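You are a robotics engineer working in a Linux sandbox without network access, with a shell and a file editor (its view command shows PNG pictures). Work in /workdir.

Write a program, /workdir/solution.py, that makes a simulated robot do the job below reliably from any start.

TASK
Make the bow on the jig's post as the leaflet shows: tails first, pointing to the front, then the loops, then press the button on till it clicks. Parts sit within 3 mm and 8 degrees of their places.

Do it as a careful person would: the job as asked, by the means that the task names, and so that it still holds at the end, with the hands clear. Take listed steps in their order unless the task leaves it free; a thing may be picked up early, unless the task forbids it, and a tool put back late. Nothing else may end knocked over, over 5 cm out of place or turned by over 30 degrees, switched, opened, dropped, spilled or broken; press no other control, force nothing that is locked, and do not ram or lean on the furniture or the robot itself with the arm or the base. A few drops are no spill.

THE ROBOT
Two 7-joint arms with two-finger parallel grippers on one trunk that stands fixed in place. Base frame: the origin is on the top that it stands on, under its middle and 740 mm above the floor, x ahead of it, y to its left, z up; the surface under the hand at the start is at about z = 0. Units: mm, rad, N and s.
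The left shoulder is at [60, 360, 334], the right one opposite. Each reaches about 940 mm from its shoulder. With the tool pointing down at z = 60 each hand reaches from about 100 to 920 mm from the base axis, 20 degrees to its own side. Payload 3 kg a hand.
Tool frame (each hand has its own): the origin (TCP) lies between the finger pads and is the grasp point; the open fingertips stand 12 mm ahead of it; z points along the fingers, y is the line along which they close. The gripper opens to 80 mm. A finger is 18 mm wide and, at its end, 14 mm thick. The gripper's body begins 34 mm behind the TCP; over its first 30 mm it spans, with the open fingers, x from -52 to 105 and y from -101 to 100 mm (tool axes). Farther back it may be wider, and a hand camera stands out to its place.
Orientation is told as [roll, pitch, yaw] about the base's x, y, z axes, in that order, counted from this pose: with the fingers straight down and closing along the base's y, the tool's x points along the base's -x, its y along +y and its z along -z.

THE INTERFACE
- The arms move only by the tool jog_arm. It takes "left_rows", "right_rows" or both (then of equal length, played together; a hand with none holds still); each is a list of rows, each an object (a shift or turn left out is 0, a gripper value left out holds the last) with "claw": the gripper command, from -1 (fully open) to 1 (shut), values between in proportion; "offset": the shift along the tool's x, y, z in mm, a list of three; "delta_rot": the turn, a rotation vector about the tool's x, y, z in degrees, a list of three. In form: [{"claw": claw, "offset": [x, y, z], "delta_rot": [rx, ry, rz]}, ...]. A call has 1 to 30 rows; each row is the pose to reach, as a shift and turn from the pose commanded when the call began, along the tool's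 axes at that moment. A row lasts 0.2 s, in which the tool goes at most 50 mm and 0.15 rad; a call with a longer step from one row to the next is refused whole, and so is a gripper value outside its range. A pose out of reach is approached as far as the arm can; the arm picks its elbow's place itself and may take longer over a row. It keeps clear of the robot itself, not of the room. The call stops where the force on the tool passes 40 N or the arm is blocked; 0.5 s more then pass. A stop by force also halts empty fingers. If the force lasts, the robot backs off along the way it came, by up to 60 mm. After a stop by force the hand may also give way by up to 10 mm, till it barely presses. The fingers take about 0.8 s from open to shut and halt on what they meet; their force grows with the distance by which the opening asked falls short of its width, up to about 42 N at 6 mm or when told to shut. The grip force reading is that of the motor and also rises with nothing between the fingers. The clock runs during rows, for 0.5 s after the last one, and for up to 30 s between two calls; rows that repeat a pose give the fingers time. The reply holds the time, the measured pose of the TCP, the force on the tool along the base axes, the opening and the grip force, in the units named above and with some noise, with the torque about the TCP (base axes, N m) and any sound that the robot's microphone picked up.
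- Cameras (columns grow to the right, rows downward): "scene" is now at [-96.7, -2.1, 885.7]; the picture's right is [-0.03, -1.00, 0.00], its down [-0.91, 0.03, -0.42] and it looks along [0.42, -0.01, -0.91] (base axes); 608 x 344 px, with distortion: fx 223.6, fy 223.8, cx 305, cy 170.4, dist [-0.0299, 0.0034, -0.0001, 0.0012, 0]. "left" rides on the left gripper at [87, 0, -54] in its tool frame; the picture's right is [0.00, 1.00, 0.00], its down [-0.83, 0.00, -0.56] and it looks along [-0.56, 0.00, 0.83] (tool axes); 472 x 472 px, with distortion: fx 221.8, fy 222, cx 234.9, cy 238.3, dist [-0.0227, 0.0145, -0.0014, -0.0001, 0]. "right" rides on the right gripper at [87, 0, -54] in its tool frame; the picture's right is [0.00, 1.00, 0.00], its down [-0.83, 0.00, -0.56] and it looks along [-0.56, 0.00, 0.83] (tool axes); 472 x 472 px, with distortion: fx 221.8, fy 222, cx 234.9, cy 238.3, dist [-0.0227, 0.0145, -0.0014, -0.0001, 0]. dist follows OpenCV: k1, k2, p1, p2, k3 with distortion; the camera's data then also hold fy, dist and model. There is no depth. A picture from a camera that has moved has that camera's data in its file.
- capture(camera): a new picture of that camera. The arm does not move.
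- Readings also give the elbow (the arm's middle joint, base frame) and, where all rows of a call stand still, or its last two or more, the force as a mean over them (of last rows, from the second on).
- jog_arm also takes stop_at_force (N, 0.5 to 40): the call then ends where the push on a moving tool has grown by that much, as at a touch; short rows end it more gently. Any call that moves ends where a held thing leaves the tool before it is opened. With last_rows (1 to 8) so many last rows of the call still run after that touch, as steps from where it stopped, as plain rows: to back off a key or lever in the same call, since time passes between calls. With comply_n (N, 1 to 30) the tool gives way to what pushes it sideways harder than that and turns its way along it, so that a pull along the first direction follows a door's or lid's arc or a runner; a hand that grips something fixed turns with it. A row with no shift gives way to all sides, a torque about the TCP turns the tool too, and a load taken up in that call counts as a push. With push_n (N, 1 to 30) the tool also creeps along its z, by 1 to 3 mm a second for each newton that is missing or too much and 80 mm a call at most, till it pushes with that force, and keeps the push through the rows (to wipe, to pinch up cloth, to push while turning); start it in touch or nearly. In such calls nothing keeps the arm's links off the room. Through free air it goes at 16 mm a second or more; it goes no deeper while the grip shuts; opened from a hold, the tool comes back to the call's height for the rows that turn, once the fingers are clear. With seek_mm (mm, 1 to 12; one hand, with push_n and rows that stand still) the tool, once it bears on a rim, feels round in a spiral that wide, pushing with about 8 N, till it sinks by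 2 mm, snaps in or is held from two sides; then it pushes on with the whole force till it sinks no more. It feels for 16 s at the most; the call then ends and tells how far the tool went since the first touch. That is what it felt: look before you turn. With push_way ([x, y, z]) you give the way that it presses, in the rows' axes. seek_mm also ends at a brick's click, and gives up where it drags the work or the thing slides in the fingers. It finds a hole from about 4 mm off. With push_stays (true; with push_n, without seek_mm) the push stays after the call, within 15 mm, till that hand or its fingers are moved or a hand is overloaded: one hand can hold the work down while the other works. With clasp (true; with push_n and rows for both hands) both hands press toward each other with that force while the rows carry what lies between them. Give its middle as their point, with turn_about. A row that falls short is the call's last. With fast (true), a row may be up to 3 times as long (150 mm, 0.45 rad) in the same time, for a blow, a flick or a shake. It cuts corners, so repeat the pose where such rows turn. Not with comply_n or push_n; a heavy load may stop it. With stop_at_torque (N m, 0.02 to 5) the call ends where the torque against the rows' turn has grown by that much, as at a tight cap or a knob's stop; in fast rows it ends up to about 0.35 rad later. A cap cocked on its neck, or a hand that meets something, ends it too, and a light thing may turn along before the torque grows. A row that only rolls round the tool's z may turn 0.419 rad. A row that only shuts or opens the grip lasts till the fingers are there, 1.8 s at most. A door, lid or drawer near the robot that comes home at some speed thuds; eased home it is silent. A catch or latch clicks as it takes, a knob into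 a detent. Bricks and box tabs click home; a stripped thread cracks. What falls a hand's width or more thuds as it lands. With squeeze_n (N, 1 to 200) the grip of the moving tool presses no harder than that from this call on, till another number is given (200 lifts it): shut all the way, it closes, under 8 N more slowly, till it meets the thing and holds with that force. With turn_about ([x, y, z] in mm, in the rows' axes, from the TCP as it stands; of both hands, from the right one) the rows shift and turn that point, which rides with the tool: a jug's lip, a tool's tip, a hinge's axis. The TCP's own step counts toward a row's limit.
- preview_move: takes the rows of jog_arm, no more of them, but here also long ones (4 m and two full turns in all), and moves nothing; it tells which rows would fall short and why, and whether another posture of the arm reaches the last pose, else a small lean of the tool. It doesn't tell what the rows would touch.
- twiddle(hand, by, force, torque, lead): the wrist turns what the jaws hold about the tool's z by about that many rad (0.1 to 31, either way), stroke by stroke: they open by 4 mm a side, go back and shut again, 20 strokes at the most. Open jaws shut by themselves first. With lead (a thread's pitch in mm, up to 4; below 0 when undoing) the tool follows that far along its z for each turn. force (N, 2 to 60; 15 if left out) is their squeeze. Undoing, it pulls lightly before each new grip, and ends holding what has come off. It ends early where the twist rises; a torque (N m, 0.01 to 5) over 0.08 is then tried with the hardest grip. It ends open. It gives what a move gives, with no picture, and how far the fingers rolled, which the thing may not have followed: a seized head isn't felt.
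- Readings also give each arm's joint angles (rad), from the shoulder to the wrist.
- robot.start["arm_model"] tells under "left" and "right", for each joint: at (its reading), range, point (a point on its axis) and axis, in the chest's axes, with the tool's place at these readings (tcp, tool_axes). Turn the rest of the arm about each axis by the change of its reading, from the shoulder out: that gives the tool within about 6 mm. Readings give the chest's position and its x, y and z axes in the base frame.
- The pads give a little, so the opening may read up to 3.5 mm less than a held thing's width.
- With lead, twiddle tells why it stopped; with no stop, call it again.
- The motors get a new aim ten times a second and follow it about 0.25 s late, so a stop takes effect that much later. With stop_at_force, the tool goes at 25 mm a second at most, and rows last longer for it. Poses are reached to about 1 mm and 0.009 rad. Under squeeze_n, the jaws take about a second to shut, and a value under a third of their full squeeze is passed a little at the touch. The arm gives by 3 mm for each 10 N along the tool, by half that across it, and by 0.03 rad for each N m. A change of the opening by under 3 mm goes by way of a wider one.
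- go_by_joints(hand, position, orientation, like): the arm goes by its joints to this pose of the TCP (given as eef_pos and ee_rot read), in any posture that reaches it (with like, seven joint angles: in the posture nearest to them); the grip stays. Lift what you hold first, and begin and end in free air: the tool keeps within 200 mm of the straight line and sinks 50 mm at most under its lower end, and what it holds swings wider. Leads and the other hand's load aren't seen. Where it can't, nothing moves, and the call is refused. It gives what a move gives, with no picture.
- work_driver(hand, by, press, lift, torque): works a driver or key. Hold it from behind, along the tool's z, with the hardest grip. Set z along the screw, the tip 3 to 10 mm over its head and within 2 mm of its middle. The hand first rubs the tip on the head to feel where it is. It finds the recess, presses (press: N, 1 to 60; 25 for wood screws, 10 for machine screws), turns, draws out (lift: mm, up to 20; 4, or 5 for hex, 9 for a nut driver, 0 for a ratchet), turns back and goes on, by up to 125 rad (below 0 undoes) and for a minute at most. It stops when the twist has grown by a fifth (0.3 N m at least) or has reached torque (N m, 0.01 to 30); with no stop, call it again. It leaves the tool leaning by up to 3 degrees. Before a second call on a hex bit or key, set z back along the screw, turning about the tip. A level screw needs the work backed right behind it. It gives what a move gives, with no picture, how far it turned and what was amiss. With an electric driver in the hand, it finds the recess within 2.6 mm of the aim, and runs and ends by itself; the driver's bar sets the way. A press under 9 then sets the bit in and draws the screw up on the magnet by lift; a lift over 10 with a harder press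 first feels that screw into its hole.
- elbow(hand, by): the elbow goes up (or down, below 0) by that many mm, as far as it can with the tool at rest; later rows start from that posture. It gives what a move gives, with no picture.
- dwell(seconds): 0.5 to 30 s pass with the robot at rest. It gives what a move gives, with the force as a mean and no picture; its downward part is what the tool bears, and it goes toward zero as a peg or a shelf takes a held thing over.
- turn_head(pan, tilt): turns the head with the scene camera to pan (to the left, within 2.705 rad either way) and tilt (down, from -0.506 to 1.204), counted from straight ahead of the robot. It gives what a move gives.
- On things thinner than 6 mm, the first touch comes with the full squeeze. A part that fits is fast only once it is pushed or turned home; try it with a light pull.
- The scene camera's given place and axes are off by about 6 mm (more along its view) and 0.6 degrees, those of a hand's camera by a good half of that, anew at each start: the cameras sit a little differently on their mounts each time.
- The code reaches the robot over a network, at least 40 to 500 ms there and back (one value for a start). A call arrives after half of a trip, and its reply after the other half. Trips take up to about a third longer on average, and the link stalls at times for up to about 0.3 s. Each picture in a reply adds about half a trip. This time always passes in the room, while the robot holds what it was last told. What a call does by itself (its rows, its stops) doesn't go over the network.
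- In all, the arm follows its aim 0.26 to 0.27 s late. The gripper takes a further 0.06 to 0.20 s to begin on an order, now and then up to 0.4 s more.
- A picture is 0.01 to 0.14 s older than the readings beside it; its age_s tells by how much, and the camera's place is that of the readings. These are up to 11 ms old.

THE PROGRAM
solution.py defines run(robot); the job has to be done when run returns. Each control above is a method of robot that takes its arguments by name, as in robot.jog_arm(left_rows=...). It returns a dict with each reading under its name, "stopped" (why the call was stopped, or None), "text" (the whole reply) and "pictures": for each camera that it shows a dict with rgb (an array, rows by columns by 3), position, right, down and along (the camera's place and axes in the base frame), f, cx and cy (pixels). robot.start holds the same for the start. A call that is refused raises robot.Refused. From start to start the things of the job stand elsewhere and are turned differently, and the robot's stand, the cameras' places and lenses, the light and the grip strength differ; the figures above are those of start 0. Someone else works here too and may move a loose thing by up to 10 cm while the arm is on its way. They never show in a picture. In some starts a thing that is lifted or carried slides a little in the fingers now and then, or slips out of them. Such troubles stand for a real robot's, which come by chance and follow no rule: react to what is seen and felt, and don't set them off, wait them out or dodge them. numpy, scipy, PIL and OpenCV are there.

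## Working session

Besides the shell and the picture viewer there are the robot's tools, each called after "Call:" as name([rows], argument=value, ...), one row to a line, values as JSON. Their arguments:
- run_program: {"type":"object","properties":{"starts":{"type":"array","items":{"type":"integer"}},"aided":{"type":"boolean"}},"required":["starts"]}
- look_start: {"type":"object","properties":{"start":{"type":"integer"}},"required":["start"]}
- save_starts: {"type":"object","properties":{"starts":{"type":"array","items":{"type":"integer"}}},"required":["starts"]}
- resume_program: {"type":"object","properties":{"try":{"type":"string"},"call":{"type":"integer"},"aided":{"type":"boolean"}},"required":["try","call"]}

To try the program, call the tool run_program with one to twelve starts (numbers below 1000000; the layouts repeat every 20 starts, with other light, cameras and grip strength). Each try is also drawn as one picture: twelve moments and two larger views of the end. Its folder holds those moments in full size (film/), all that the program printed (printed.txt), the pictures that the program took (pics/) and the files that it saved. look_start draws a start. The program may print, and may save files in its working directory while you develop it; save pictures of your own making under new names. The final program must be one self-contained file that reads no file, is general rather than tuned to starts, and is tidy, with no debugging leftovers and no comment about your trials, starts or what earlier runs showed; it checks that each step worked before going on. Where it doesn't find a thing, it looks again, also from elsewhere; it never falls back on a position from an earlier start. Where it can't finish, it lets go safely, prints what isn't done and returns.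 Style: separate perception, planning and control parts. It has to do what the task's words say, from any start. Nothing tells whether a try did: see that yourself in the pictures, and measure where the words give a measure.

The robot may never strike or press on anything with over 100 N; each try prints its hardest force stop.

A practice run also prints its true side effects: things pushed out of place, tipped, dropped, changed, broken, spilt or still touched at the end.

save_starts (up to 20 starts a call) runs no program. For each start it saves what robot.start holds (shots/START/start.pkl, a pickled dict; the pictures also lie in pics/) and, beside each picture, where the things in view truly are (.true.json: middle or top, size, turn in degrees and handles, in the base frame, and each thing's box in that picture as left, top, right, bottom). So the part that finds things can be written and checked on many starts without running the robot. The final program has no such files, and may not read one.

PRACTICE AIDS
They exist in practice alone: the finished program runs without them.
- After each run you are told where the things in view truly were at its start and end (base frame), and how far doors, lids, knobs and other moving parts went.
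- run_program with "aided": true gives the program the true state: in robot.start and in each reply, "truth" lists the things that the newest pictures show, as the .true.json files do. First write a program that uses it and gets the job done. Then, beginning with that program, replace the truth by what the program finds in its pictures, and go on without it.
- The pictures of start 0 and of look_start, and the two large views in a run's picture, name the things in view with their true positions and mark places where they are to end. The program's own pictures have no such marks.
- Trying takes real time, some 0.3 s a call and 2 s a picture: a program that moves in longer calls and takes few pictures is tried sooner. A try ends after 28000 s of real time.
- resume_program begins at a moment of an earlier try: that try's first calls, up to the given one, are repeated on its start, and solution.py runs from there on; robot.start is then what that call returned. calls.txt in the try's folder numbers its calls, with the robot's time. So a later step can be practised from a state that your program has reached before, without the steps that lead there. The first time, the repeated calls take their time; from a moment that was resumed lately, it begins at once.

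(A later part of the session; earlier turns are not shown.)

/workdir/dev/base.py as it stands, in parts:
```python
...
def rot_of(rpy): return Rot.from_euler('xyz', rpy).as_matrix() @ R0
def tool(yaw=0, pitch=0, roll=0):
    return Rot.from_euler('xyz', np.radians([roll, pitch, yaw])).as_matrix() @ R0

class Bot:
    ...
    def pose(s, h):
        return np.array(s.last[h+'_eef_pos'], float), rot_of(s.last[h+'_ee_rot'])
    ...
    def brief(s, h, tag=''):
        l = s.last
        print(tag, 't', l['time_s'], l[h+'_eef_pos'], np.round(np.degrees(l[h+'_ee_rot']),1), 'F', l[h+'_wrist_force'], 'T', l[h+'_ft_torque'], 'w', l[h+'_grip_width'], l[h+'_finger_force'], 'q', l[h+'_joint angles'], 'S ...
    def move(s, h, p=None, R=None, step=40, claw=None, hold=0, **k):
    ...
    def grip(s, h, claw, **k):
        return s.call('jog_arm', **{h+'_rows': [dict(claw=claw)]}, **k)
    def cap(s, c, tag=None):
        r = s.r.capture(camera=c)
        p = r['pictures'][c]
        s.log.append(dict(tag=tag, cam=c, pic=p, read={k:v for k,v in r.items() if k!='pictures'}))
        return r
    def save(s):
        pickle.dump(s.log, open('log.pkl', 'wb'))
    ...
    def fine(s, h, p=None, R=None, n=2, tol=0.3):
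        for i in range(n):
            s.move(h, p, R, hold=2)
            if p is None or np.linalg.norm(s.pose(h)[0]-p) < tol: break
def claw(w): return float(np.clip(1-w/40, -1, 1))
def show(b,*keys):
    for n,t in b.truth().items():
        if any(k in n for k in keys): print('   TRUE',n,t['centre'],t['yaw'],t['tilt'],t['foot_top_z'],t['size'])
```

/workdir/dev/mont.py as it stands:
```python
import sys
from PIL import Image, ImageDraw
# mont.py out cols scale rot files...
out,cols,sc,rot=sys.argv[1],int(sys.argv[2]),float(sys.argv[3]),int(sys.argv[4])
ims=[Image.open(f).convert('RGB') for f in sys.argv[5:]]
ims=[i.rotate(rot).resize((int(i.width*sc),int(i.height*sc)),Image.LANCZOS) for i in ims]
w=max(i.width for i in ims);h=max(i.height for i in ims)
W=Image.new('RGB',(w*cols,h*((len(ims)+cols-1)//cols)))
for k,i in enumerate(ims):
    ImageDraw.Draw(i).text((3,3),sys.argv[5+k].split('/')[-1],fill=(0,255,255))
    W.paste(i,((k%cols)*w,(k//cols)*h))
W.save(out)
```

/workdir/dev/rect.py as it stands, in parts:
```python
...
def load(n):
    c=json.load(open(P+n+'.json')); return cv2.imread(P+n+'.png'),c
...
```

```bash
cd /workdir; head -c 1500 runs/005_start0/printed.txt; P=runs/005_start0/pics; ls $P/*left.png; python dev/mont.py pics/b.png 3 1.3 180 $(ls $P/*left.png | tail -6)
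```

```text
 t 5.1 [485.2, 285.0, 60.3] [  0.    0.4 -23.2] F [0.6, 0.8, 0.4] T [0.0, 0.04, -0.02] w 39.9 0.0 q [0.225, 0.271, -0.044, 2.602, 0.037, 0.274, -0.257]   {}
 t 6.3 [485.3, 285.2, 59.9] [  0.    0.3 -23.1] F [-0.7, -0.5, 0.4] T [0.01, 0.01, -0.05] w 39.9 0.2 q [0.225, 0.272, -0.044, 2.604, 0.037, 0.271, -0.255]   {}
 t 7.6 [485.3, 285.2, 59.9] [  0.    0.3 -23.1] F [-0.6, 0.6, -0.4] T [0.0, -0.01, -0.02] w 39.9 0.2 q [0.225, 0.272, -0.044, 2.604, 0.037, 0.271, -0.255]   {}
 t 10.0 [485.5, 284.0, 60.1] [  0.1   0.2 -22.8] F [0.2, 0.1, -0.9] T [0.03, -0.02, 0.0] w 39.9 0.0 q [0.229, 0.272, -0.044, 2.604, 0.037, 0.269, -0.246]   {}
 t 12.7 [485.6, 284.1, 22.0] [ -0.4   0.  -23.3] F [0.0, -0.5, 0.2] T [-0.03, -0.01, 0.01] w 39.9 0.0 q [0.194, 0.396, -0.009, 2.574, 0.058, 0.173, -0.278]   {}
touch t 14.9 [485.4, 284.6, 12.6] [  0.   -0.1 -22.9] F [-0.1, 0.2, 0.5] T [0.03, -0.01, 0.02] w 39.9 0.0 q [0.204, 0.429, -0.017, 2.567, 0.056, 0.143, -0.265] STOP stopped in row 7 (left hand): the force on the tool changed by as much as was asked; the commanded pose now lies on the row's line, as far along as the tool got {}
time_s: 14.9
left_eef_pos: [485.4, 284.6, 12.6]
left_ee_rot: [0.0, -0.002, -0.4]
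left_wrist_force: [-0.1, 0.2, 0.5]
left_ft_torque: [0.03, -0.01, 0.02]
left_grip_width: 39.9
left_finger_force: 0.0
left_joint angles: [0.204, 0.429, -0.017, 2.567, 0.056, 0.143, -0.265]
left_elbow: [262.5, 321.0, 586.9]
right_eef_pos: [449.2, -349.7, 300.3]
right_ee_rot: [0.0, 0.0, 0.0]
righruns/005_start0/pics/000_left.png
runs/005_start0/pics/009_left.png
runs/005_start0/pics/013_left.png
runs/005_start0/pics/019_left.png
runs/005_start0/pics/021_left.png
runs/005_start0/pics/026_left.png
runs/005_start0/pics/028_left.png
```

View /workdir/pics/b.png

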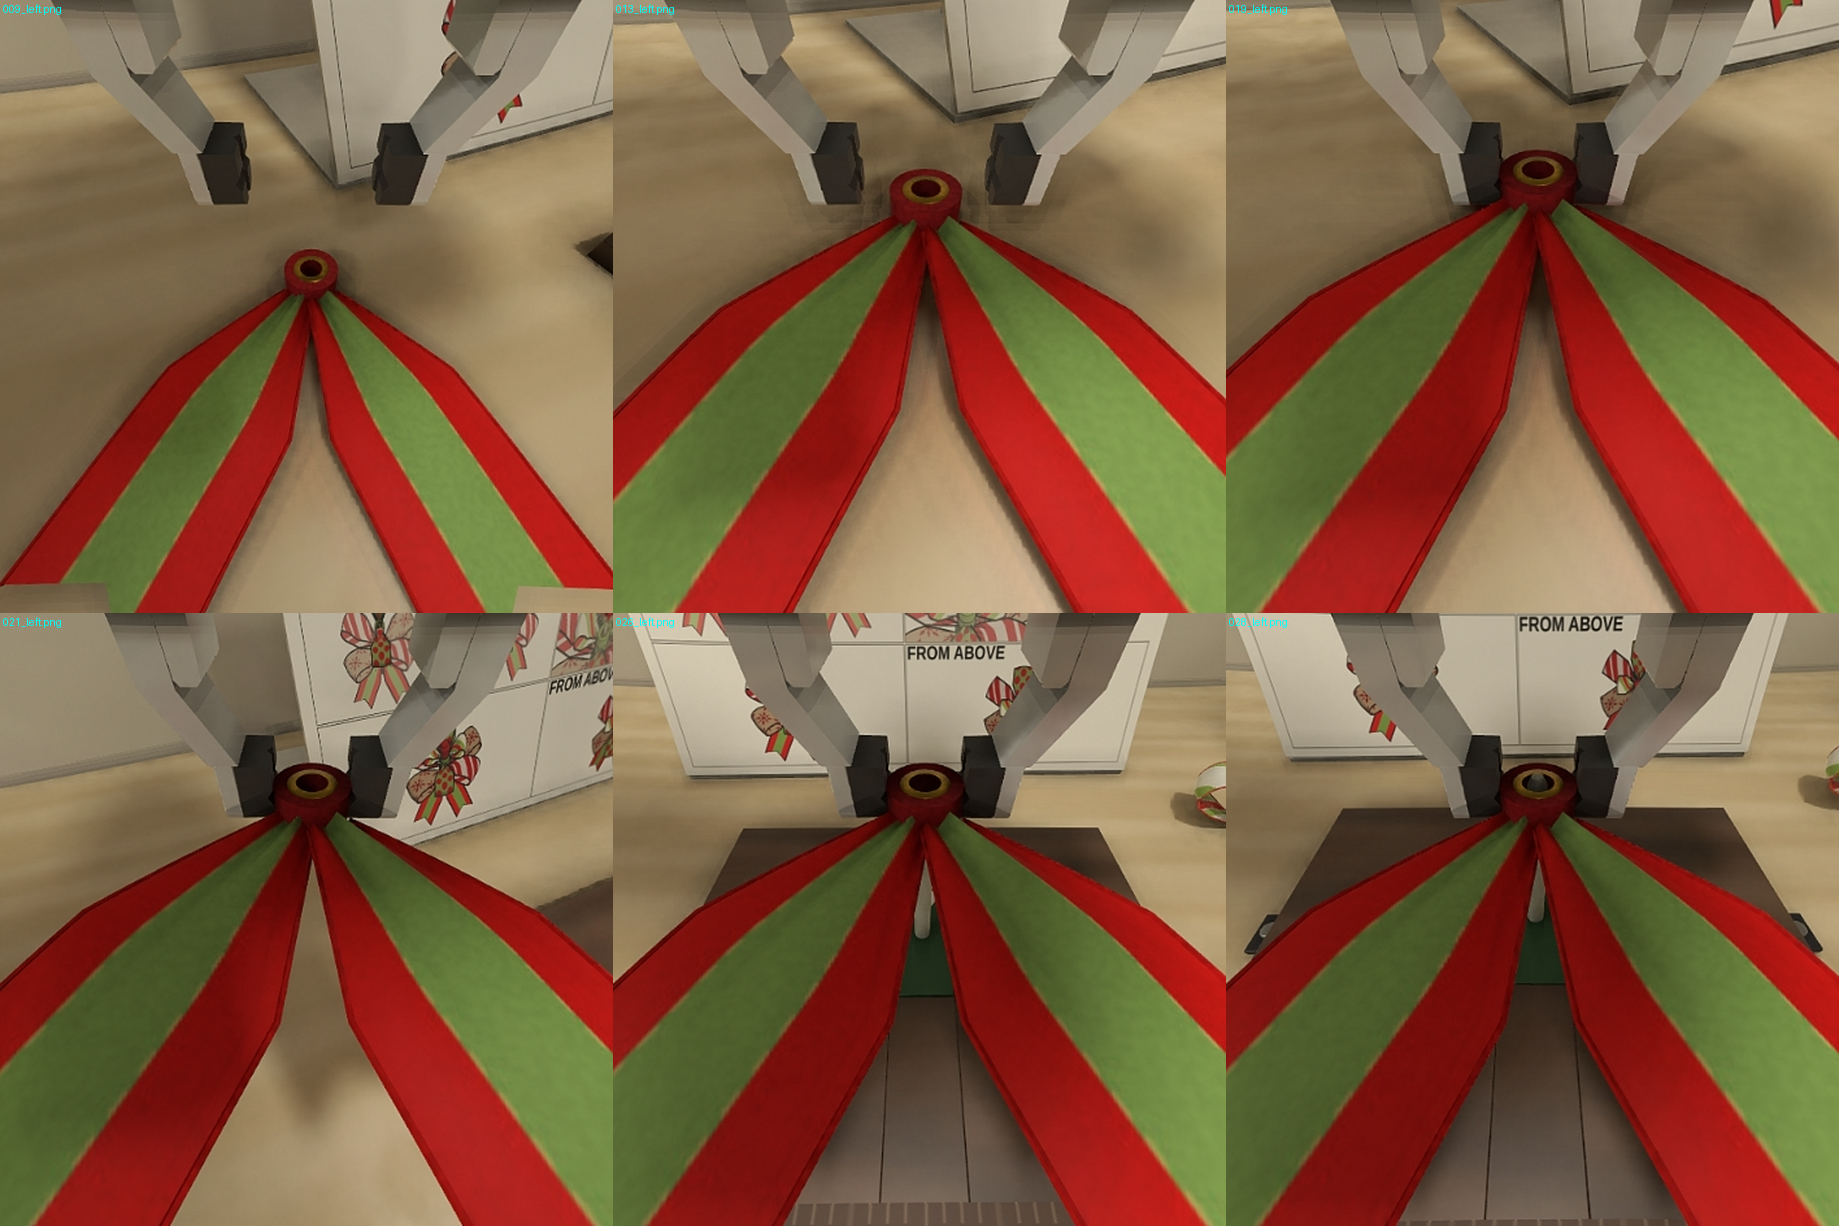

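```bash
cd /workdir/dev; cat > e4.py <<'E'
def run(robot):
    b = Bot(robot)
    def view(h,p,R,tag):
        b.move(h,p,R,hold=3); b.brief(h,tag); rd=b.last; b.cap(h,tag); b.log[-1]['read']={k:v for k,v in rd.items() if k!='pictures'}
    P=np.array([360,20,0.])
    b.move('right',[450,-350,300]); b.move('left',[400,100,250])
    for h in ('left','right'):
        b.move(h,P+[0,0,220],tool())
        for off,R in (([30,0,170],tool()),([0,0,110],tool()),([0,0,96],tool()),([0,0,70],tool()),([0,0,100],tool(45)),([0,0,100],tool(90)),([0,0,140],tool(90,0,0)),([0,0,100],tool(0,-20)),([0,0,100],tool(-45)),([0,0,100],tool(-90)),([0,-30,150],tool(-90)),([30,0,110],tool(0,25))):
            view(h,P+off,R,'post')
        b.move(h,P+[0,0,250],tool())
        if h=='left':
            b.move(h,[450,350,300],tool())
    h='right'
    for c,yaw,tag in (((467,-249),-118,'lime'),((489,-362),-90,'button')):
        c=np.array([*c,0.])
        b.move(h,c+[0,0,200],tool())
        for off,R in (([60,0,150],tool()),([0,0,60],tool()),([0,0,60],tool(yaw+90)),([0,0,60],tool(yaw)),([0,0,25 if tag=='lime' else 35],tool(yaw)),([0,0,120],tool(yaw))):
            view(h,c+off,R,tag)
        b.move(h,c+[0,0,200],tool())
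    b.save()
E
cat base.py e4.py > ../solution.py
```

```text
(no output)
```

Call:
run_program(starts=[0], aided=true)

```text
start 0: the program ran to its end; ended at 103 s after 83 calls; force stops 0; side effects: none; picture: runs/006_start0/film.png
truly, at the start (base frame, mm): banded ribbon tails middle [434.0, 306.0, 6.0], turned -113.0 degrees; snowflake ribbon loops middle [196.0, 267.0, 15.0], turned -112.0 degrees; red striped ribbon loops middle [174.0, -207.0, 15.0], turned -62.0 degrees; dotted ribbon loops middle [303.0, -236.0, 15.0], turned -85.0 degrees; small lime ribbon loops middle [467.0, -249.0, 20.0], turned -118.0 degrees; red bow button middle [489.0, -362.0, 17.0], turned -75.0 degrees; bow leaflet middle [643.0, 34.0, 133.0], turned -89.0 degrees; green bow back middle [360.0, 20.0, 51.0], turned -90.0 degrees
truly, at the end (base frame, mm): banded ribbon tails middle [434.0, 306.0, 6.0], turned -113.0 degrees; snowflake ribbon loops middle [196.0, 267.0, 15.0], turned -112.0 degrees; red striped ribbon loops middle [174.0, -207.0, 15.0], turned -62.0 degrees; dotted ribbon loops middle [303.0, -236.0, 15.0], turned -85.0 degrees; small lime ribbon loops middle [481.0, -198.0, 20.0], turned -120.0 degrees; red bow button middle [489.0, -362.0, 17.0], turned -75.0 degrees; bow leaflet middle [643.0, 34.0, 133.0], turned -89.0 degrees; green bow back middle [360.0, 20.0, 51.0], turned -90.0 degrees
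6, 0.375, 2.447, -0.237, 0.447, 1.861]   {}
post t 62.0 [359.9, 19.8, 100.7] [  0.    0.  -90.1] F [-0.2, -0.5, -0.6] T [-0.05, 0.02, 0.0] w 80.0 0.1 q [1.772, 0.377, -0.803, 2.424, 0.564, 0.518, 2.075]   {}
post t 63.8 [359.0, -9.1, 149.2] [  0.    0.  -90.1] F [-0.3, 0.2, -0.5] T [-0.01, -0.01, 0.01] w 80.0 0.0 q [2.199, 0.291, -1.281, 2.506, 0.501, 0.611, 2.079]   {}
post t 67.6 [390.4, 19.6, 111.1] [ 0.1 25.1  0.3] F [0.3, 0.2, -0.8] T [-0.02, 0.01, -0.01] w 80.0 0.0 q [1.41, 0.487, -0.667, 2.112, 0.668, 1.103, 0.297]   {}
lime t 73.4 [526.3, -249.4, 151.1] [-0.1  0.1 -0.4] F [0.3, -0.4, -0.1] T [-0.02, 0.02, 0.0] w 80.0 0.0 q [2.199, -0.283, -2.004, 2.45, -0.452, 0.621, 0.562]   {}
lime t 75.4 [467.3, -249.5, 60.2] [-0.1  0.2  0.1] F [0.1, 0.3, 0.9] T [0.0, 0.0, 0.0] w 80.0 0.1 q [2.449, -0.414, -2.337, 2.574, -0.843, 0.401, 0.867]   {}
lime t 77.6 [466.4, -248.6, 59.5] [  0.2  -0.1 -28.1] F [0.2, -0.2, -0.4] T [-0.01, -0.02, 0.02] w 80.0 0.1 q [2.426, -0.426, -2.32, 2.576, -0.878, 0.4, 1.386]   {}
lime t 80.2 [467.3, -250.2, 62.0] [ -0.3   0.9 -87.2] F [-0.4, 0.1, 0.4] T [-0.02, 0.0, -0.05] w 80.0 0.0 q [2.857, -0.286, -2.684, 2.623, -0.401, 0.284, 2.066]   {}
lime t 81.2 [467.3, -250.3, 61.9] [ -0.3   0.8 -87.6] F [0.4, 0.3, -0.2] T [-0.01, 0.06, 0.0] w 80.0 0.1 q [2.859, -0.288, -2.686, 2.623, -0.403, 0.284, 2.075]   {}
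lime t 82.2 [466.7, -251.6, 69.7] [ -0.7   1.4 -91.4] F [0.2, 0.1, -0.3] T [0.02, 0.03, 0.0] w 80.0 0.1 q [2.824, -0.26, -2.646, 2.634, -0.335, 0.3, 2.082]   {}
button t 88.5 [548.8, -362.4, 150.7] [-0.2  0.  -0.1] F [0.2, -0.4, 0.0] T [-0.01, 0.0, 0.01] w 80.0 0.1 q [2.293, -0.201, -2.32, 2.431, -0.271, 0.59, 0.192]   {}
button t 90.5 [489.1, -361.4, 60.7] [-0.2  0.  -0.1] F [0.9, 1.1, 0.2] T [0.02, 0.0, -0.02] w 80.0 0.1 q [2.327, -0.37, -2.461, 2.571, -0.716, 0.36, 0.517]   {}
button t 92.1 [489.2, -362.3, 59.7] [ 0.3  0.  -0.1] F [0.0, 0.1, 0.9] T [-0.02, 0.01, 0.03] w 80.0 0.0 q [2.318, -0.377, -2.457, 2.571, -0.71, 0.356, 0.506]   {}
button t 96.0 [488.0, -361.8, 59.0] [  0.1   0.  -89.7] F [0.3, 0.3, 0.8] T [-0.03, 0.05, 0.01] w 80.0 0.0 q [2.405, -0.351, -2.532, 2.581, -0.653, 0.33, 2.035]   {}
button t 97.6 [488.7, -362.8, 34.8] [ -0.3   0.  -90.3] F [0.3, -0.7, 0.3] T [-0.06, 0.02, 0.02] w 80.0 0.1 q [2.553, -0.41, -2.691, 2.553, -0.682, 0.283, 2.068]   {}
button t 99.5 [488.6, -361.1, 119.7] [  0.1   0.  -89.8] F [-1.0, -0.1, 0.2] T [-0.02, 0.0, 0.01] w 80.0 0.1 q [2.238, -0.126, -2.281, 2.634, -0.229, 0.435, 1.728]   {}
```

```bash
cd /workdir; cat > dev/vis.py <<'E'
import pickle,numpy as np,cv2
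exec(open('/workdir/dev/base.py').read())
def proj(c,X):
    d=np.asarray(X,float)-np.array(c['position']); x=d@c['right'];y=d@c['down'];z=d@c['along']
    x=x/z;y=y/z;k1,k2,p1,p2,k3=c['dist'];r2=x*x+y*y;k=1+k1*r2+k2*r2*r2
    return np.stack([c['f']*(x*k+2*p1*x*y+p2*(r2+2*x*x))+c['cx'],c['fy']*(y*k+p1*(r2+2*y*y)+2*p2*x*y)+c['cy']],-1)
def warp(c,X):
    uv=proj(c,X).astype('f'); return cv2.remap(c['rgb'],uv[...,0],uv[...,1],cv2.INTER_CUBIC)
def sheet(ims,cols,out):
    h=max(i.shape[0] for i in ims);w=max(i.shape[1] for i in ims)
    W=np.zeros((h*((len(ims)+cols-1)//cols),w*cols,3),np.uint8)
    for k,i in enumerate(ims):
        if i.ndim==2: i=np.dstack([i]*3)
        W[(k//cols)*h:(k//cols)*h+i.shape[0],(k%cols)*w:(k%cols)*w+i.shape[1]]=i
    cv2.imwrite(out,W[...,::-1])
E
python - <<'E'
exec(open('/workdir/dev/vis.py').read())
L=pickle.load(open('runs/006_start0/log.pkl','rb'))
ims=[]
for e in L[:24]:
    c=e['pic'];P=np.array([360,20,0.])
    d=P-c['position'];d[2]=0;d/=np.linalg.norm(d);s=np.cross(d,[0,0,1])
    u,v=np.meshgrid(np.arange(-15,15,.2),np.arange(100,5,-.2))
    ims.append(warp(c,P+u[...,None]*s+v[...,None]*np.array([0,0,1])))
sheet(ims,12,'pics/a.png')
sheet([e['pic']['rgb'][::-1,::-1] for e in L[24:]],4,'pics/b.png')
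E
```

```text
(no output)
```

View /workdir/pics/a.png

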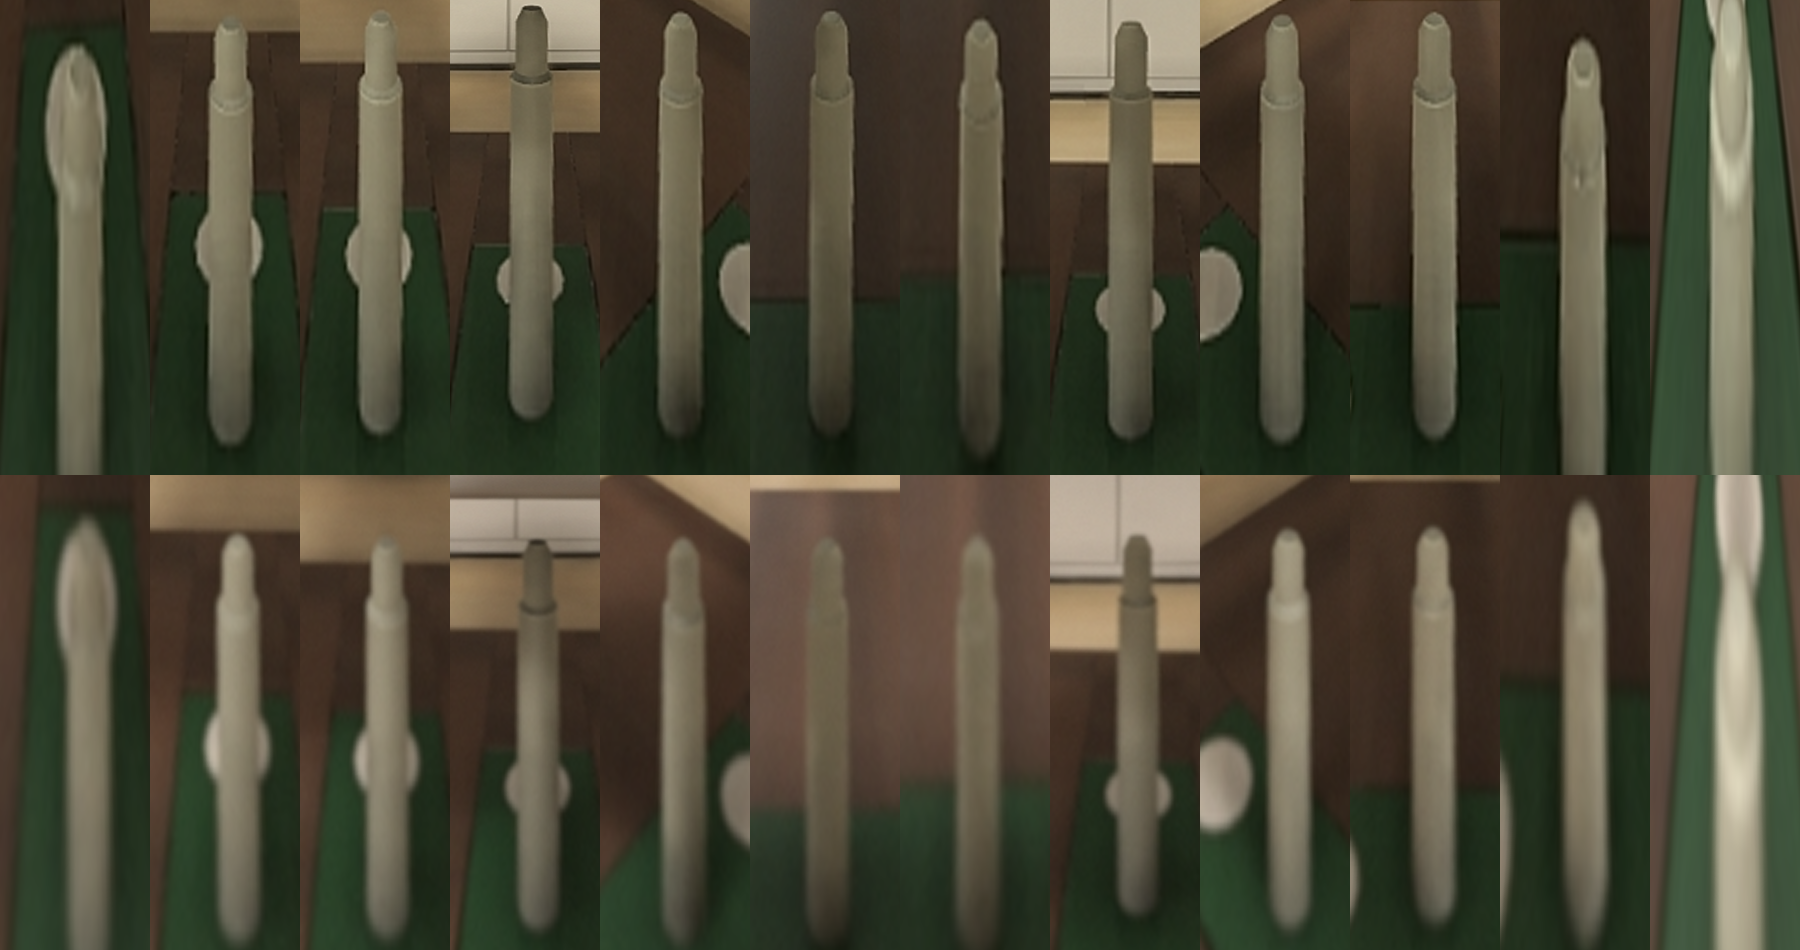

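View /workdir/pics/b.png

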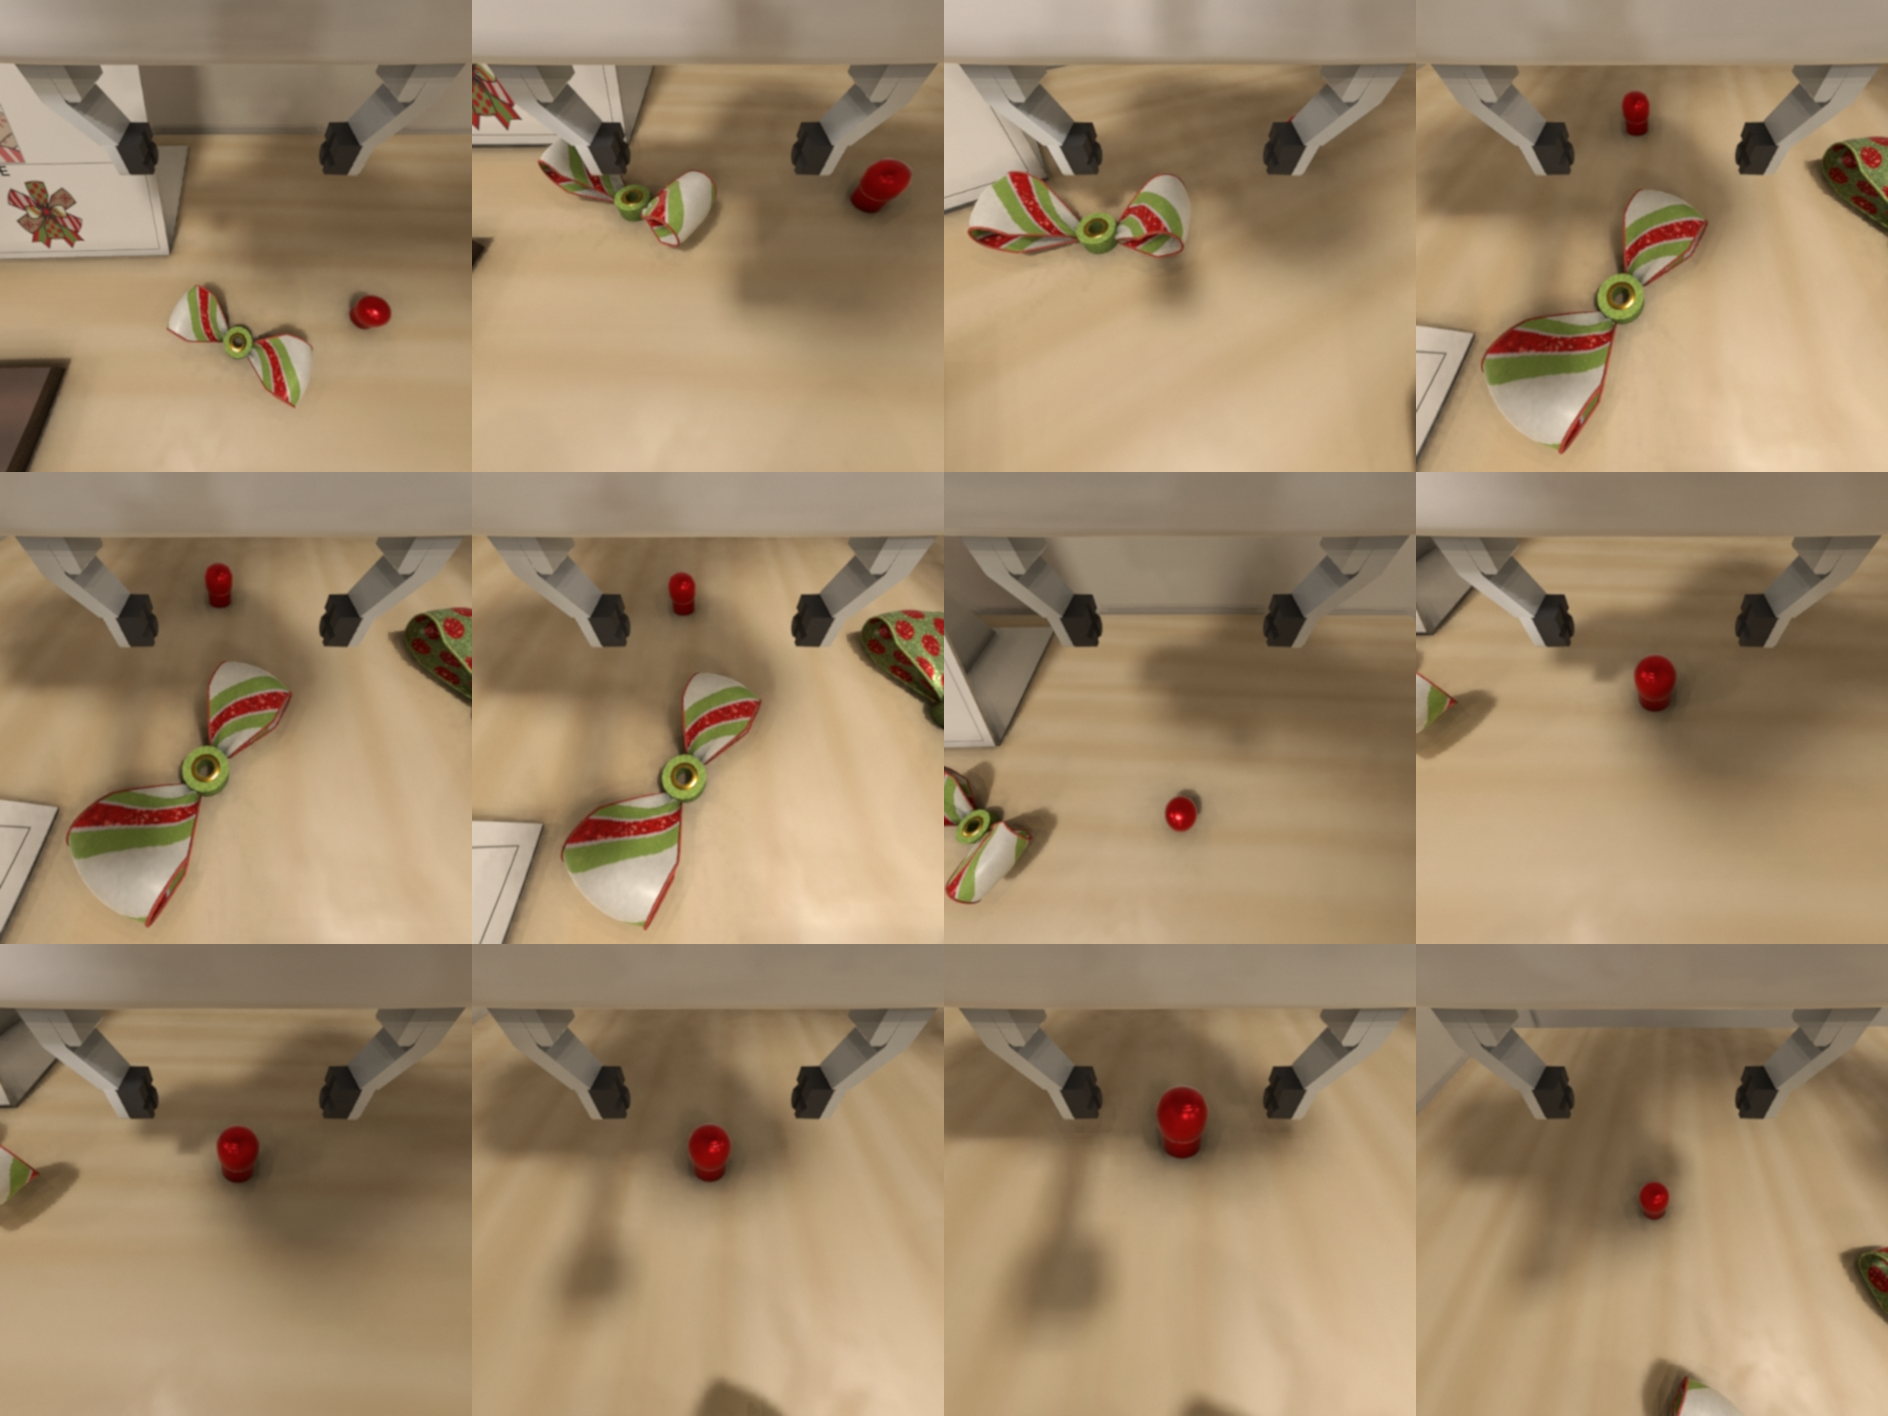

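```bash
cd /workdir; cat > dev/ba.py <<'E'
exec(open('/workdir/dev/vis.py').read())
from scipy.optimize import least_squares
def adj(c,m):
    A=np.array([c['right'],c['down'],c['along']]).T
    U,_,V=np.linalg.svd(A);A=U@V
    B=A@Rot.from_rotvec(m[3:6]).as_matrix()
    o=dict(c,position=c['position']+A@m[:3],right=B[:,0],down=B[:,1],along=B[:,2])
    if len(m)>6: o['f']=c['f']*(1+m[6]);o['fy']=c['fy']*(1+m[6])
    return o
def norm(c,uv):
    K=np.array([[c['f'],0,c['cx']],[0,c['fy'],c['cy']],[0,0,1]])
    return cv2.undistortPoints(np.asarray(uv,float).reshape(-1,1,2),K,np.array(c['dist'],float)).reshape(-1,2)
def rays(c,uv):
    n=norm(c,uv);d=n[:,:1]*c['right']+n[:,1:]*c['down']+c['along'];return d/np.linalg.norm(d,axis=1)[:,None]
def calib(P,lens=False,verbose=True):
    sift=cv2.SIFT_create(contrastThreshold=0.02,enable_precise_upscale=True)
    F=[sift.detectAndCompute(cv2.cvtColor(c['rgb'],cv2.COLOR_RGB2GRAY),None) for c in P]
    M=[]
    for i in range(len(P)):
        for j in range(i):
            if F[i][1] is None or F[j][1] is None or len(F[j][0])<2: continue
            m=[a for a,b in cv2.BFMatcher().knnMatch(F[i][1],F[j][1],k=2) if a.distance<.7*b.distance]
            if len(m)<4: continue
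            A=np.array([F[i][0][a.queryIdx].pt for a in m]);B=np.array([F[j][0][a.trainIdx].pt for a in m])
            k=np.linalg.norm(A-B,axis=1)>3
            if k.sum()>3: M.append((i,j,A[k],B[k]))
    def res(m):
        C=[adj(c,m) for c in P];o=[]
        for i,j,A,B in M:
            a=rays(C[i],A);b=rays(C[j],B);t=C[j]['position']-C[i]['position']
            na=np.cross(t,a);nb=np.cross(t,b)
            e=(na*b).sum(1)/np.sqrt((na**2).sum(1)+(nb**2).sum(1))
            o.append(e*222)
        return np.concatenate(o)
    m=np.zeros(7 if lens else 6)
    for sc in (3,1,.3):
        r=least_squares(res,m,loss='cauchy',f_scale=sc,x_scale=[1,1,1,.003,.003,.003,.003][:len(m)]);m=r.x
    e=res(m)
    if verbose: print(len(e),np.median(np.abs(e)),np.round(m[:3],2),np.round(np.degrees(m[3:6]),2),m[6:],np.round(np.sqrt(np.diag(np.linalg.inv(r.jac.T@r.jac)))[:3]*.3,2))
    return m
if __name__=='__main__':
    L=pickle.load(open('runs/006_start0/log.pkl','rb'))
    L3=pickle.load(open('runs/003_start0/log.pkl','rb'))
    out={}
    for h in('left','right'):
        P=[e['pic'] for e in L if e['cam']==h]
        out[h]=calib(P);calib(P,True)
        for e in L:
            if e['cam']==h:
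                rd=e['read'];R=rot_of(rd[h+'_ee_rot']);c=e['pic']
                print(np.round(R.T@(c['position']-rd[h+'_eef_pos']),1),np.round(R.T@c['along'],4),np.round(R.T@c['right'],4))
    pickle.dump(out,open('dev/mount0.pkl','wb'))
E
python dev/ba.py | awk 'NR<=8 || (NR>=15 && NR<=22)'
```

```text
1937 0.28520482534199293 [ 1.2  -0.35 11.63] [ 0.13 -0.01 -0.13] [] [0.18 0.19 0.16]
1937 0.2877076763119825 [ 1.21 -0.14 11.47] [ 0.14  0.   -0.14] [-0.00210562] [0.16 0.22 0.19]
[ 86.9   0.6 -53.4] [-5.615e-01  7.000e-04  8.274e-01] [ 8.e-04  1.e+00 -3.e-04]
[ 87.2   0.5 -53.4] [-5.617e-01  1.000e-04  8.273e-01] [-4.e-04  1.e+00 -4.e-04]
[ 86.5   0.4 -53.4] [-5.620e-01  4.000e-04  8.272e-01] [6.e-04 1.e+00 0.e+00]
[ 86.9   0.2 -53.5] [-5.619e-01  7.000e-04  8.272e-01] [ 9.e-04  1.e+00 -2.e-04]
[ 86.4   0.5 -53.4] [-0.5611 -0.      0.8277] [-1.e-04  1.e+00 -0.e+00]
[ 86.3   0.2 -53.3] [-0.5624  0.0015  0.8268] [ 1.0e-04  1.0e+00 -1.8e-03]
2873 0.9113094282228391 [ 0.15  1.81 -3.23] [-0.09  0.27 -0.1 ] [] [0.13 0.24 0.33]
2873 0.9130011008507816 [ 0.15  1.81 -3.14] [-0.09  0.27 -0.1 ] [-0.00051379] [0.13 0.24 0.39]
[ 87.2  -1.4 -54. ] [-5.617e-01  2.000e-04  8.273e-01] [4.e-04 1.e+00 0.e+00]
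[ 87.2  -1.3 -54.2] [-5.615e-01  5.000e-04  8.275e-01] [ 1.e-04  1.e+00 -5.e-04]
[ 87.3  -1.4 -53.9] [-5.617e-01  5.000e-04  8.274e-01] [ 6.e-04  1.e+00 -2.e-04]
[ 87.1  -1.6 -53.9] [-5.617e-01  1.000e-04  8.273e-01] [3.e-04 1.e+00 1.e-04]
[ 88.2  -0.7 -54.1] [-0.5614  0.001   0.8276] [-1.0e-04  1.0e+00 -1.2e-03]
[ 88.2   0.7 -54.2] [-5.627e-01 -2.000e-04  8.267e-01] [-9.e-04  1.e+00 -4.e-04]
```

```bash
cd /workdir; cat > dev/m1.py <<'E'
exec(open('/workdir/dev/ba.py').read().split("if __name__")[0])
M=pickle.load(open('dev/mount0.pkl','rb'))
L=pickle.load(open('runs/006_start0/log.pkl','rb'))
L5=pickle.load(open('runs/005_start0/log.pkl','rb'))
def grid(im,s,step=5):
    im=im.copy()
    for k in range(0,im.shape[1],int(step*s)): im[::4,k]=(0,255,255)
    for k in range(0,im.shape[0],int(step*s)): im[k,::4]=(0,255,255)
    return im
ims=[]
for k in (2,3,5,7,9):
    c=adj(L[k]['pic'],M['left']);P=np.array([360,20,0.])
    d=P-c['position'];d[2]=0;d/=np.linalg.norm(d);s=np.cross(d,[0,0,1])
    u,v=np.meshgrid(np.arange(-10,10,.1),np.arange(100,5,-.1))
    ims.append(grid(warp(c,P+u[...,None]*s+v[...,None]*np.array([0,0,1])),10))
col=[]
for k in (0,1,2):
    c=adj(L5[k]['pic'],M['left'])
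    y,x=np.meshgrid(np.arange(300,270,-.1),np.arange(500,470,-.1))
    col.append(grid(warp(c,np.dstack([x,y,x*0+12])),10)[:300,:300])
ims.append(np.vstack(col))
c=adj(L[0]['pic'],M['left'])
y,x=np.meshgrid(np.arange(45,-5,-.1),np.arange(405,315,-.1))
ims.append(grid(warp(c,np.dstack([x,y,x*0+16])),10))
cv2.imwrite('pics/a.png',np.hstack([np.pad(i,((0,950-i.shape[0]),(0,4),(0,0))) for i in ims])[...,::-1])
E
python dev/m1.py
```

```text
(no output)
```

View /workdir/pics/a.png

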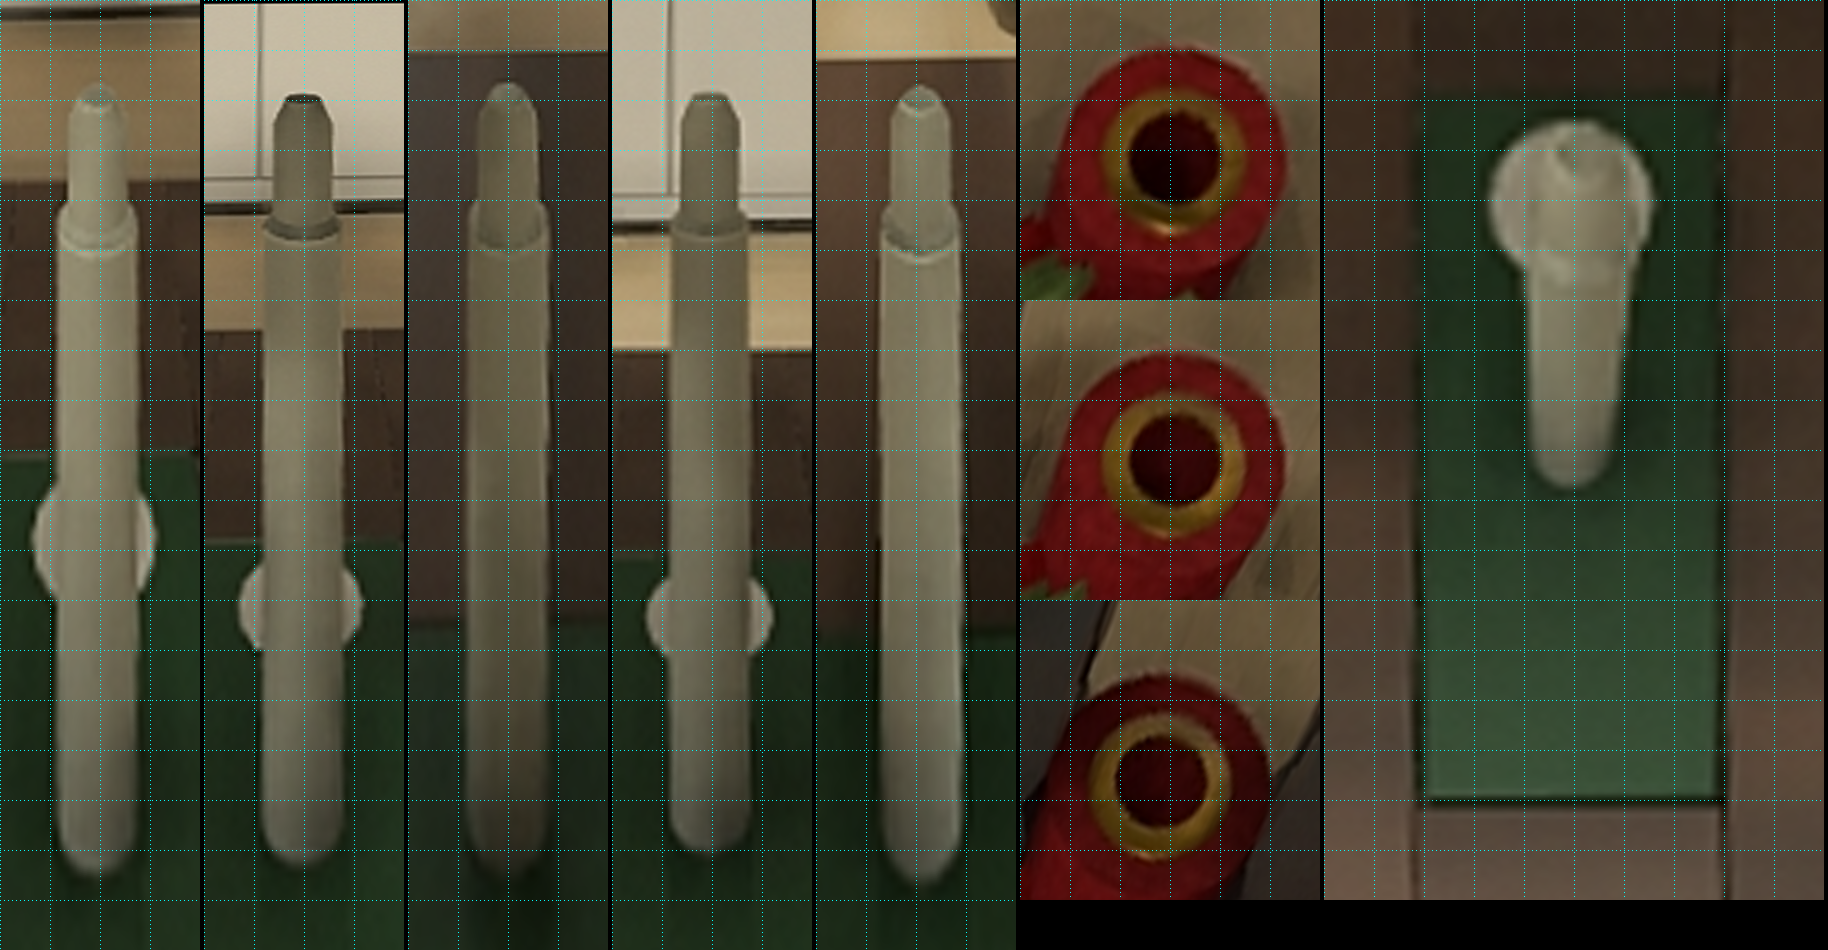

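```bash
cd /workdir/dev; tail -3 ../runs/005_start0/calls.txt; cat > e5.py <<'E'
def run(robot):
    b = Bot(robot); h='left'
    b.brief(h)
    p=b.pose(h)[0]
    b.move(h,p+[0,0,-10],step=1,comply_n=2); b.brief(h,'comply'); show(b,'tails','back'); print(b.last['text'].split('head pan')[1])
    p=b.pose(h)[0]
    for k in range(5):
        b.move(h,p+[0,0,-8*(k+1)],step=4,stop_at_force=10); b.brief(h,'ins2'); show(b,'tails','back')
        if b.last['stopped']: break
    b.cap(h)
    b.move(h,b.pose(h)[0]+[0,0,1.5])
    b.grip(h,claw(34)); b.brief(h); b.cap(h); show(b,'tails','back')
    b.move(h,[360,20,130]); b.cap(h); show(b,'tails','back')
    b.save()
E
cat base.py e5.py > ../solution.py
```

```text
22 24.8 s capture
23 27.9 s jog_arm
24 28.0 s capture
```

Call:
resume_program(try="005_start0", call=23, aided=true)

```text
start 0: the program ran to its end; ended at 39 s after 11 calls; force stops 0; side effects: none; picture: runs/007_start0/film.png
truly, at the start (base frame, mm): banded ribbon tails middle [434.0, 306.0, 6.0], turned -113.0 degrees; snowflake ribbon loops middle [196.0, 267.0, 15.0], turned -112.0 degrees; red striped ribbon loops middle [174.0, -207.0, 15.0], turned -62.0 degrees; dotted ribbon loops middle [303.0, -236.0, 15.0], turned -85.0 degrees; small lime ribbon loops middle [467.0, -249.0, 20.0], turned -118.0 degrees; red bow button middle [489.0, -362.0, 17.0], turned -75.0 degrees; bow leaflet middle [643.0, 34.0, 133.0], turned -89.0 degrees; green bow back middle [360.0, 20.0, 51.0], turned -90.0 degrees
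truly, at the end (base frame, mm): banded ribbon tails middle [305.0, 25.0, 39.0], turned -95.0 degrees; snowflake ribbon loops middle [196.0, 267.0, 15.0], turned -112.0 degrees; red striped ribbon loops middle [174.0, -207.0, 15.0], turned -62.0 degrees; dotted ribbon loops middle [303.0, -236.0, 15.0], turned -85.0 degrees; small lime ribbon loops middle [467.0, -249.0, 20.0], turned -118.0 degrees; red bow button middle [489.0, -362.0, 17.0], turned -75.0 degrees; green bow back middle [360.0, 20.0, 51.0], turned -90.0 degrees; bow leaflet middle [643.0, 34.0, 133.0], turned -89.0 degrees
 (left hand): the force on the tool changed by as much as was asked; the commanded pose now lies on the row's line, as far along as the tool got {}
comply t 30.5 [359.9, 19.7, 82.0] [ 0.2  0.1 -0.3] F [-0.7, -0.1, -0.5] T [0.01, -0.02, 0.01] w 22.1 42.3 q [0.623, 0.248, 0.201, 2.543, -0.143, 0.361, 0.948]   {}
   TRUE banded ribbon tails [302.0, 20.0, 73.0] -90.0 0 [66.0, 80.0] [162.0, 134.0, 12.0]
   TRUE green bow back [358.0, 20.0, 52.0] -90.0 2 [10.0, 94.0] [30.0, 70.0, 81.0]
, tilt: [-0.033, 1.133]
ins2 t 31.5 [360.1, 19.6, 74.5] [ 0.2  0.1 -0.3] F [0.6, -0.5, -0.3] T [0.01, 0.0, 0.05] w 22.1 41.4 q [0.63, 0.271, 0.192, 2.539, -0.157, 0.342, 0.958]   {}
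   TRUE banded ribbon tails [302.0, 19.0, 66.0] -90.0 0 [59.0, 72.0] [162.0, 134.0, 12.0]
   TRUE green bow back [358.0, 20.0, 52.0] -90.0 2 [10.0, 94.0] [30.0, 70.0, 81.0]
ins2 t 32.7 [359.6, 19.7, 66.2] [ 0.2  0.1 -0.3] F [-0.4, -0.5, 0.5] T [0.02, -0.01, 0.04] w 22.1 42.2 q [0.637, 0.295, 0.182, 2.536, -0.171, 0.323, 0.969]   {}
   TRUE banded ribbon tails [302.0, 20.0, 57.0] -90.0 0 [51.0, 64.0] [162.0, 134.0, 12.0]
   TRUE green bow back [358.0, 20.0, 52.0] -90.0 3 [10.0, 95.0] [30.0, 70.0, 81.0]
ins2 t 34.0 [360.4, 19.8, 58.3] [ 0.2  0.1 -0.3] F [0.5, 0.5, 1.4] T [0.0, 0.01, -0.02] w 22.1 42.0 q [0.644, 0.321, 0.171, 2.529, -0.183, 0.305, 0.976]   {}
   TRUE banded ribbon tails [303.0, 20.0, 49.0] -90.0 0 [43.0, 56.0] [162.0, 134.0, 12.0]
   TRUE green bow back [358.0, 20.0, 52.0] -90.0 2 [10.0, 94.0] [30.0, 70.0, 81.0]
ins2 t 35.4 [361.2, 19.3, 57.4] [ 0.   0.2 -0.3] F [0.9, 0.1, 1.4] T [-0.01, 0.04, 0.02] w 22.1 41.5 q [0.637, 0.325, 0.175, 2.527, -0.178, 0.3, 0.969] STOP stopped in row 3 (left hand): the force on the tool changed by as much as was asked; the commanded pose now lies on the row's line, as far along as the tool got {}
   TRUE banded ribbon tails [303.0, 19.0, 49.0] -90.0 0 [43.0, 55.0] [162.0, 134.0, 12.0]
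   TRUE green bow back [359.0, 19.0, 51.0] -90.0 1 [10.0, 92.0] [30.0, 70.0, 81.0]
 t 37.4 [359.8, 19.8, 58.5] [ 0.   0.1 -0.3] F [-0.1, -0.1, -0.1] T [0.02, 0.02, 0.0] w 34.2 0.0 q [0.639, 0.319, 0.175, 2.532, -0.178, 0.302, 0.972]   {}
   TRUE banded ribbon tails [305.0, 25.0, 39.0] -95.0 7 [25.0, 54.0] [162.0, 134.0, 12.0]
   TRUE green bow back [360.0, 20.0, 51.0] -90.0 0 [10.0, 91.0] [30.0, 70.0, 81.0]
   TRUE banded ribbon tails [305.0, 25.0, 39.0] -95.0 7 [25.0, 54.0] [162.0, 134.0, 12.0]
   TRUE green bow back [360.0, 20.0, 51.0] -90.0 0 [10.0, 91.0] [30.0, 70.0, 81.0]
```

```bash
cd /workdir/dev; cat ../runs/007_start0/calls.txt | tail -4; cat > e6.py <<'E'
def run(robot):
    b = Bot(robot); h='left'
    th=42
    R=tool(0,th)
    corner=R@np.array([-9,0,12.]); print(corner)
    P=np.array([360,20,0.])
    b.move(h,P+[0,0,130],R,claw=claw(12)); b.brief(h)
    b.fine(h,P+[0,0,100]-corner,R); b.brief(h); b.cap(h)
    b.move(h,P+[0,0,60]-corner,R,step=4,stop_at_force=4); b.brief(h); b.cap(h); show(b,'tails','back')
    for z in (50,40,33,25):
        if b.last['stopped']: break
        b.move(h,P+[0,0,z]-corner,R,step=4,stop_at_force=6); b.brief(h,z); show(b,'tails','back')
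    b.cap(h); b.cap('scene')
    b.move(h,P+[0,0,110]-corner,R); b.brief(h); b.cap(h); show(b,'tails','back')
    b.save()
E
cat base.py e6.py > ../solution.py
```

```text
31 37.4 s jog_arm
32 37.5 s capture
33 38.6 s jog_arm
34 38.7 s capture
```

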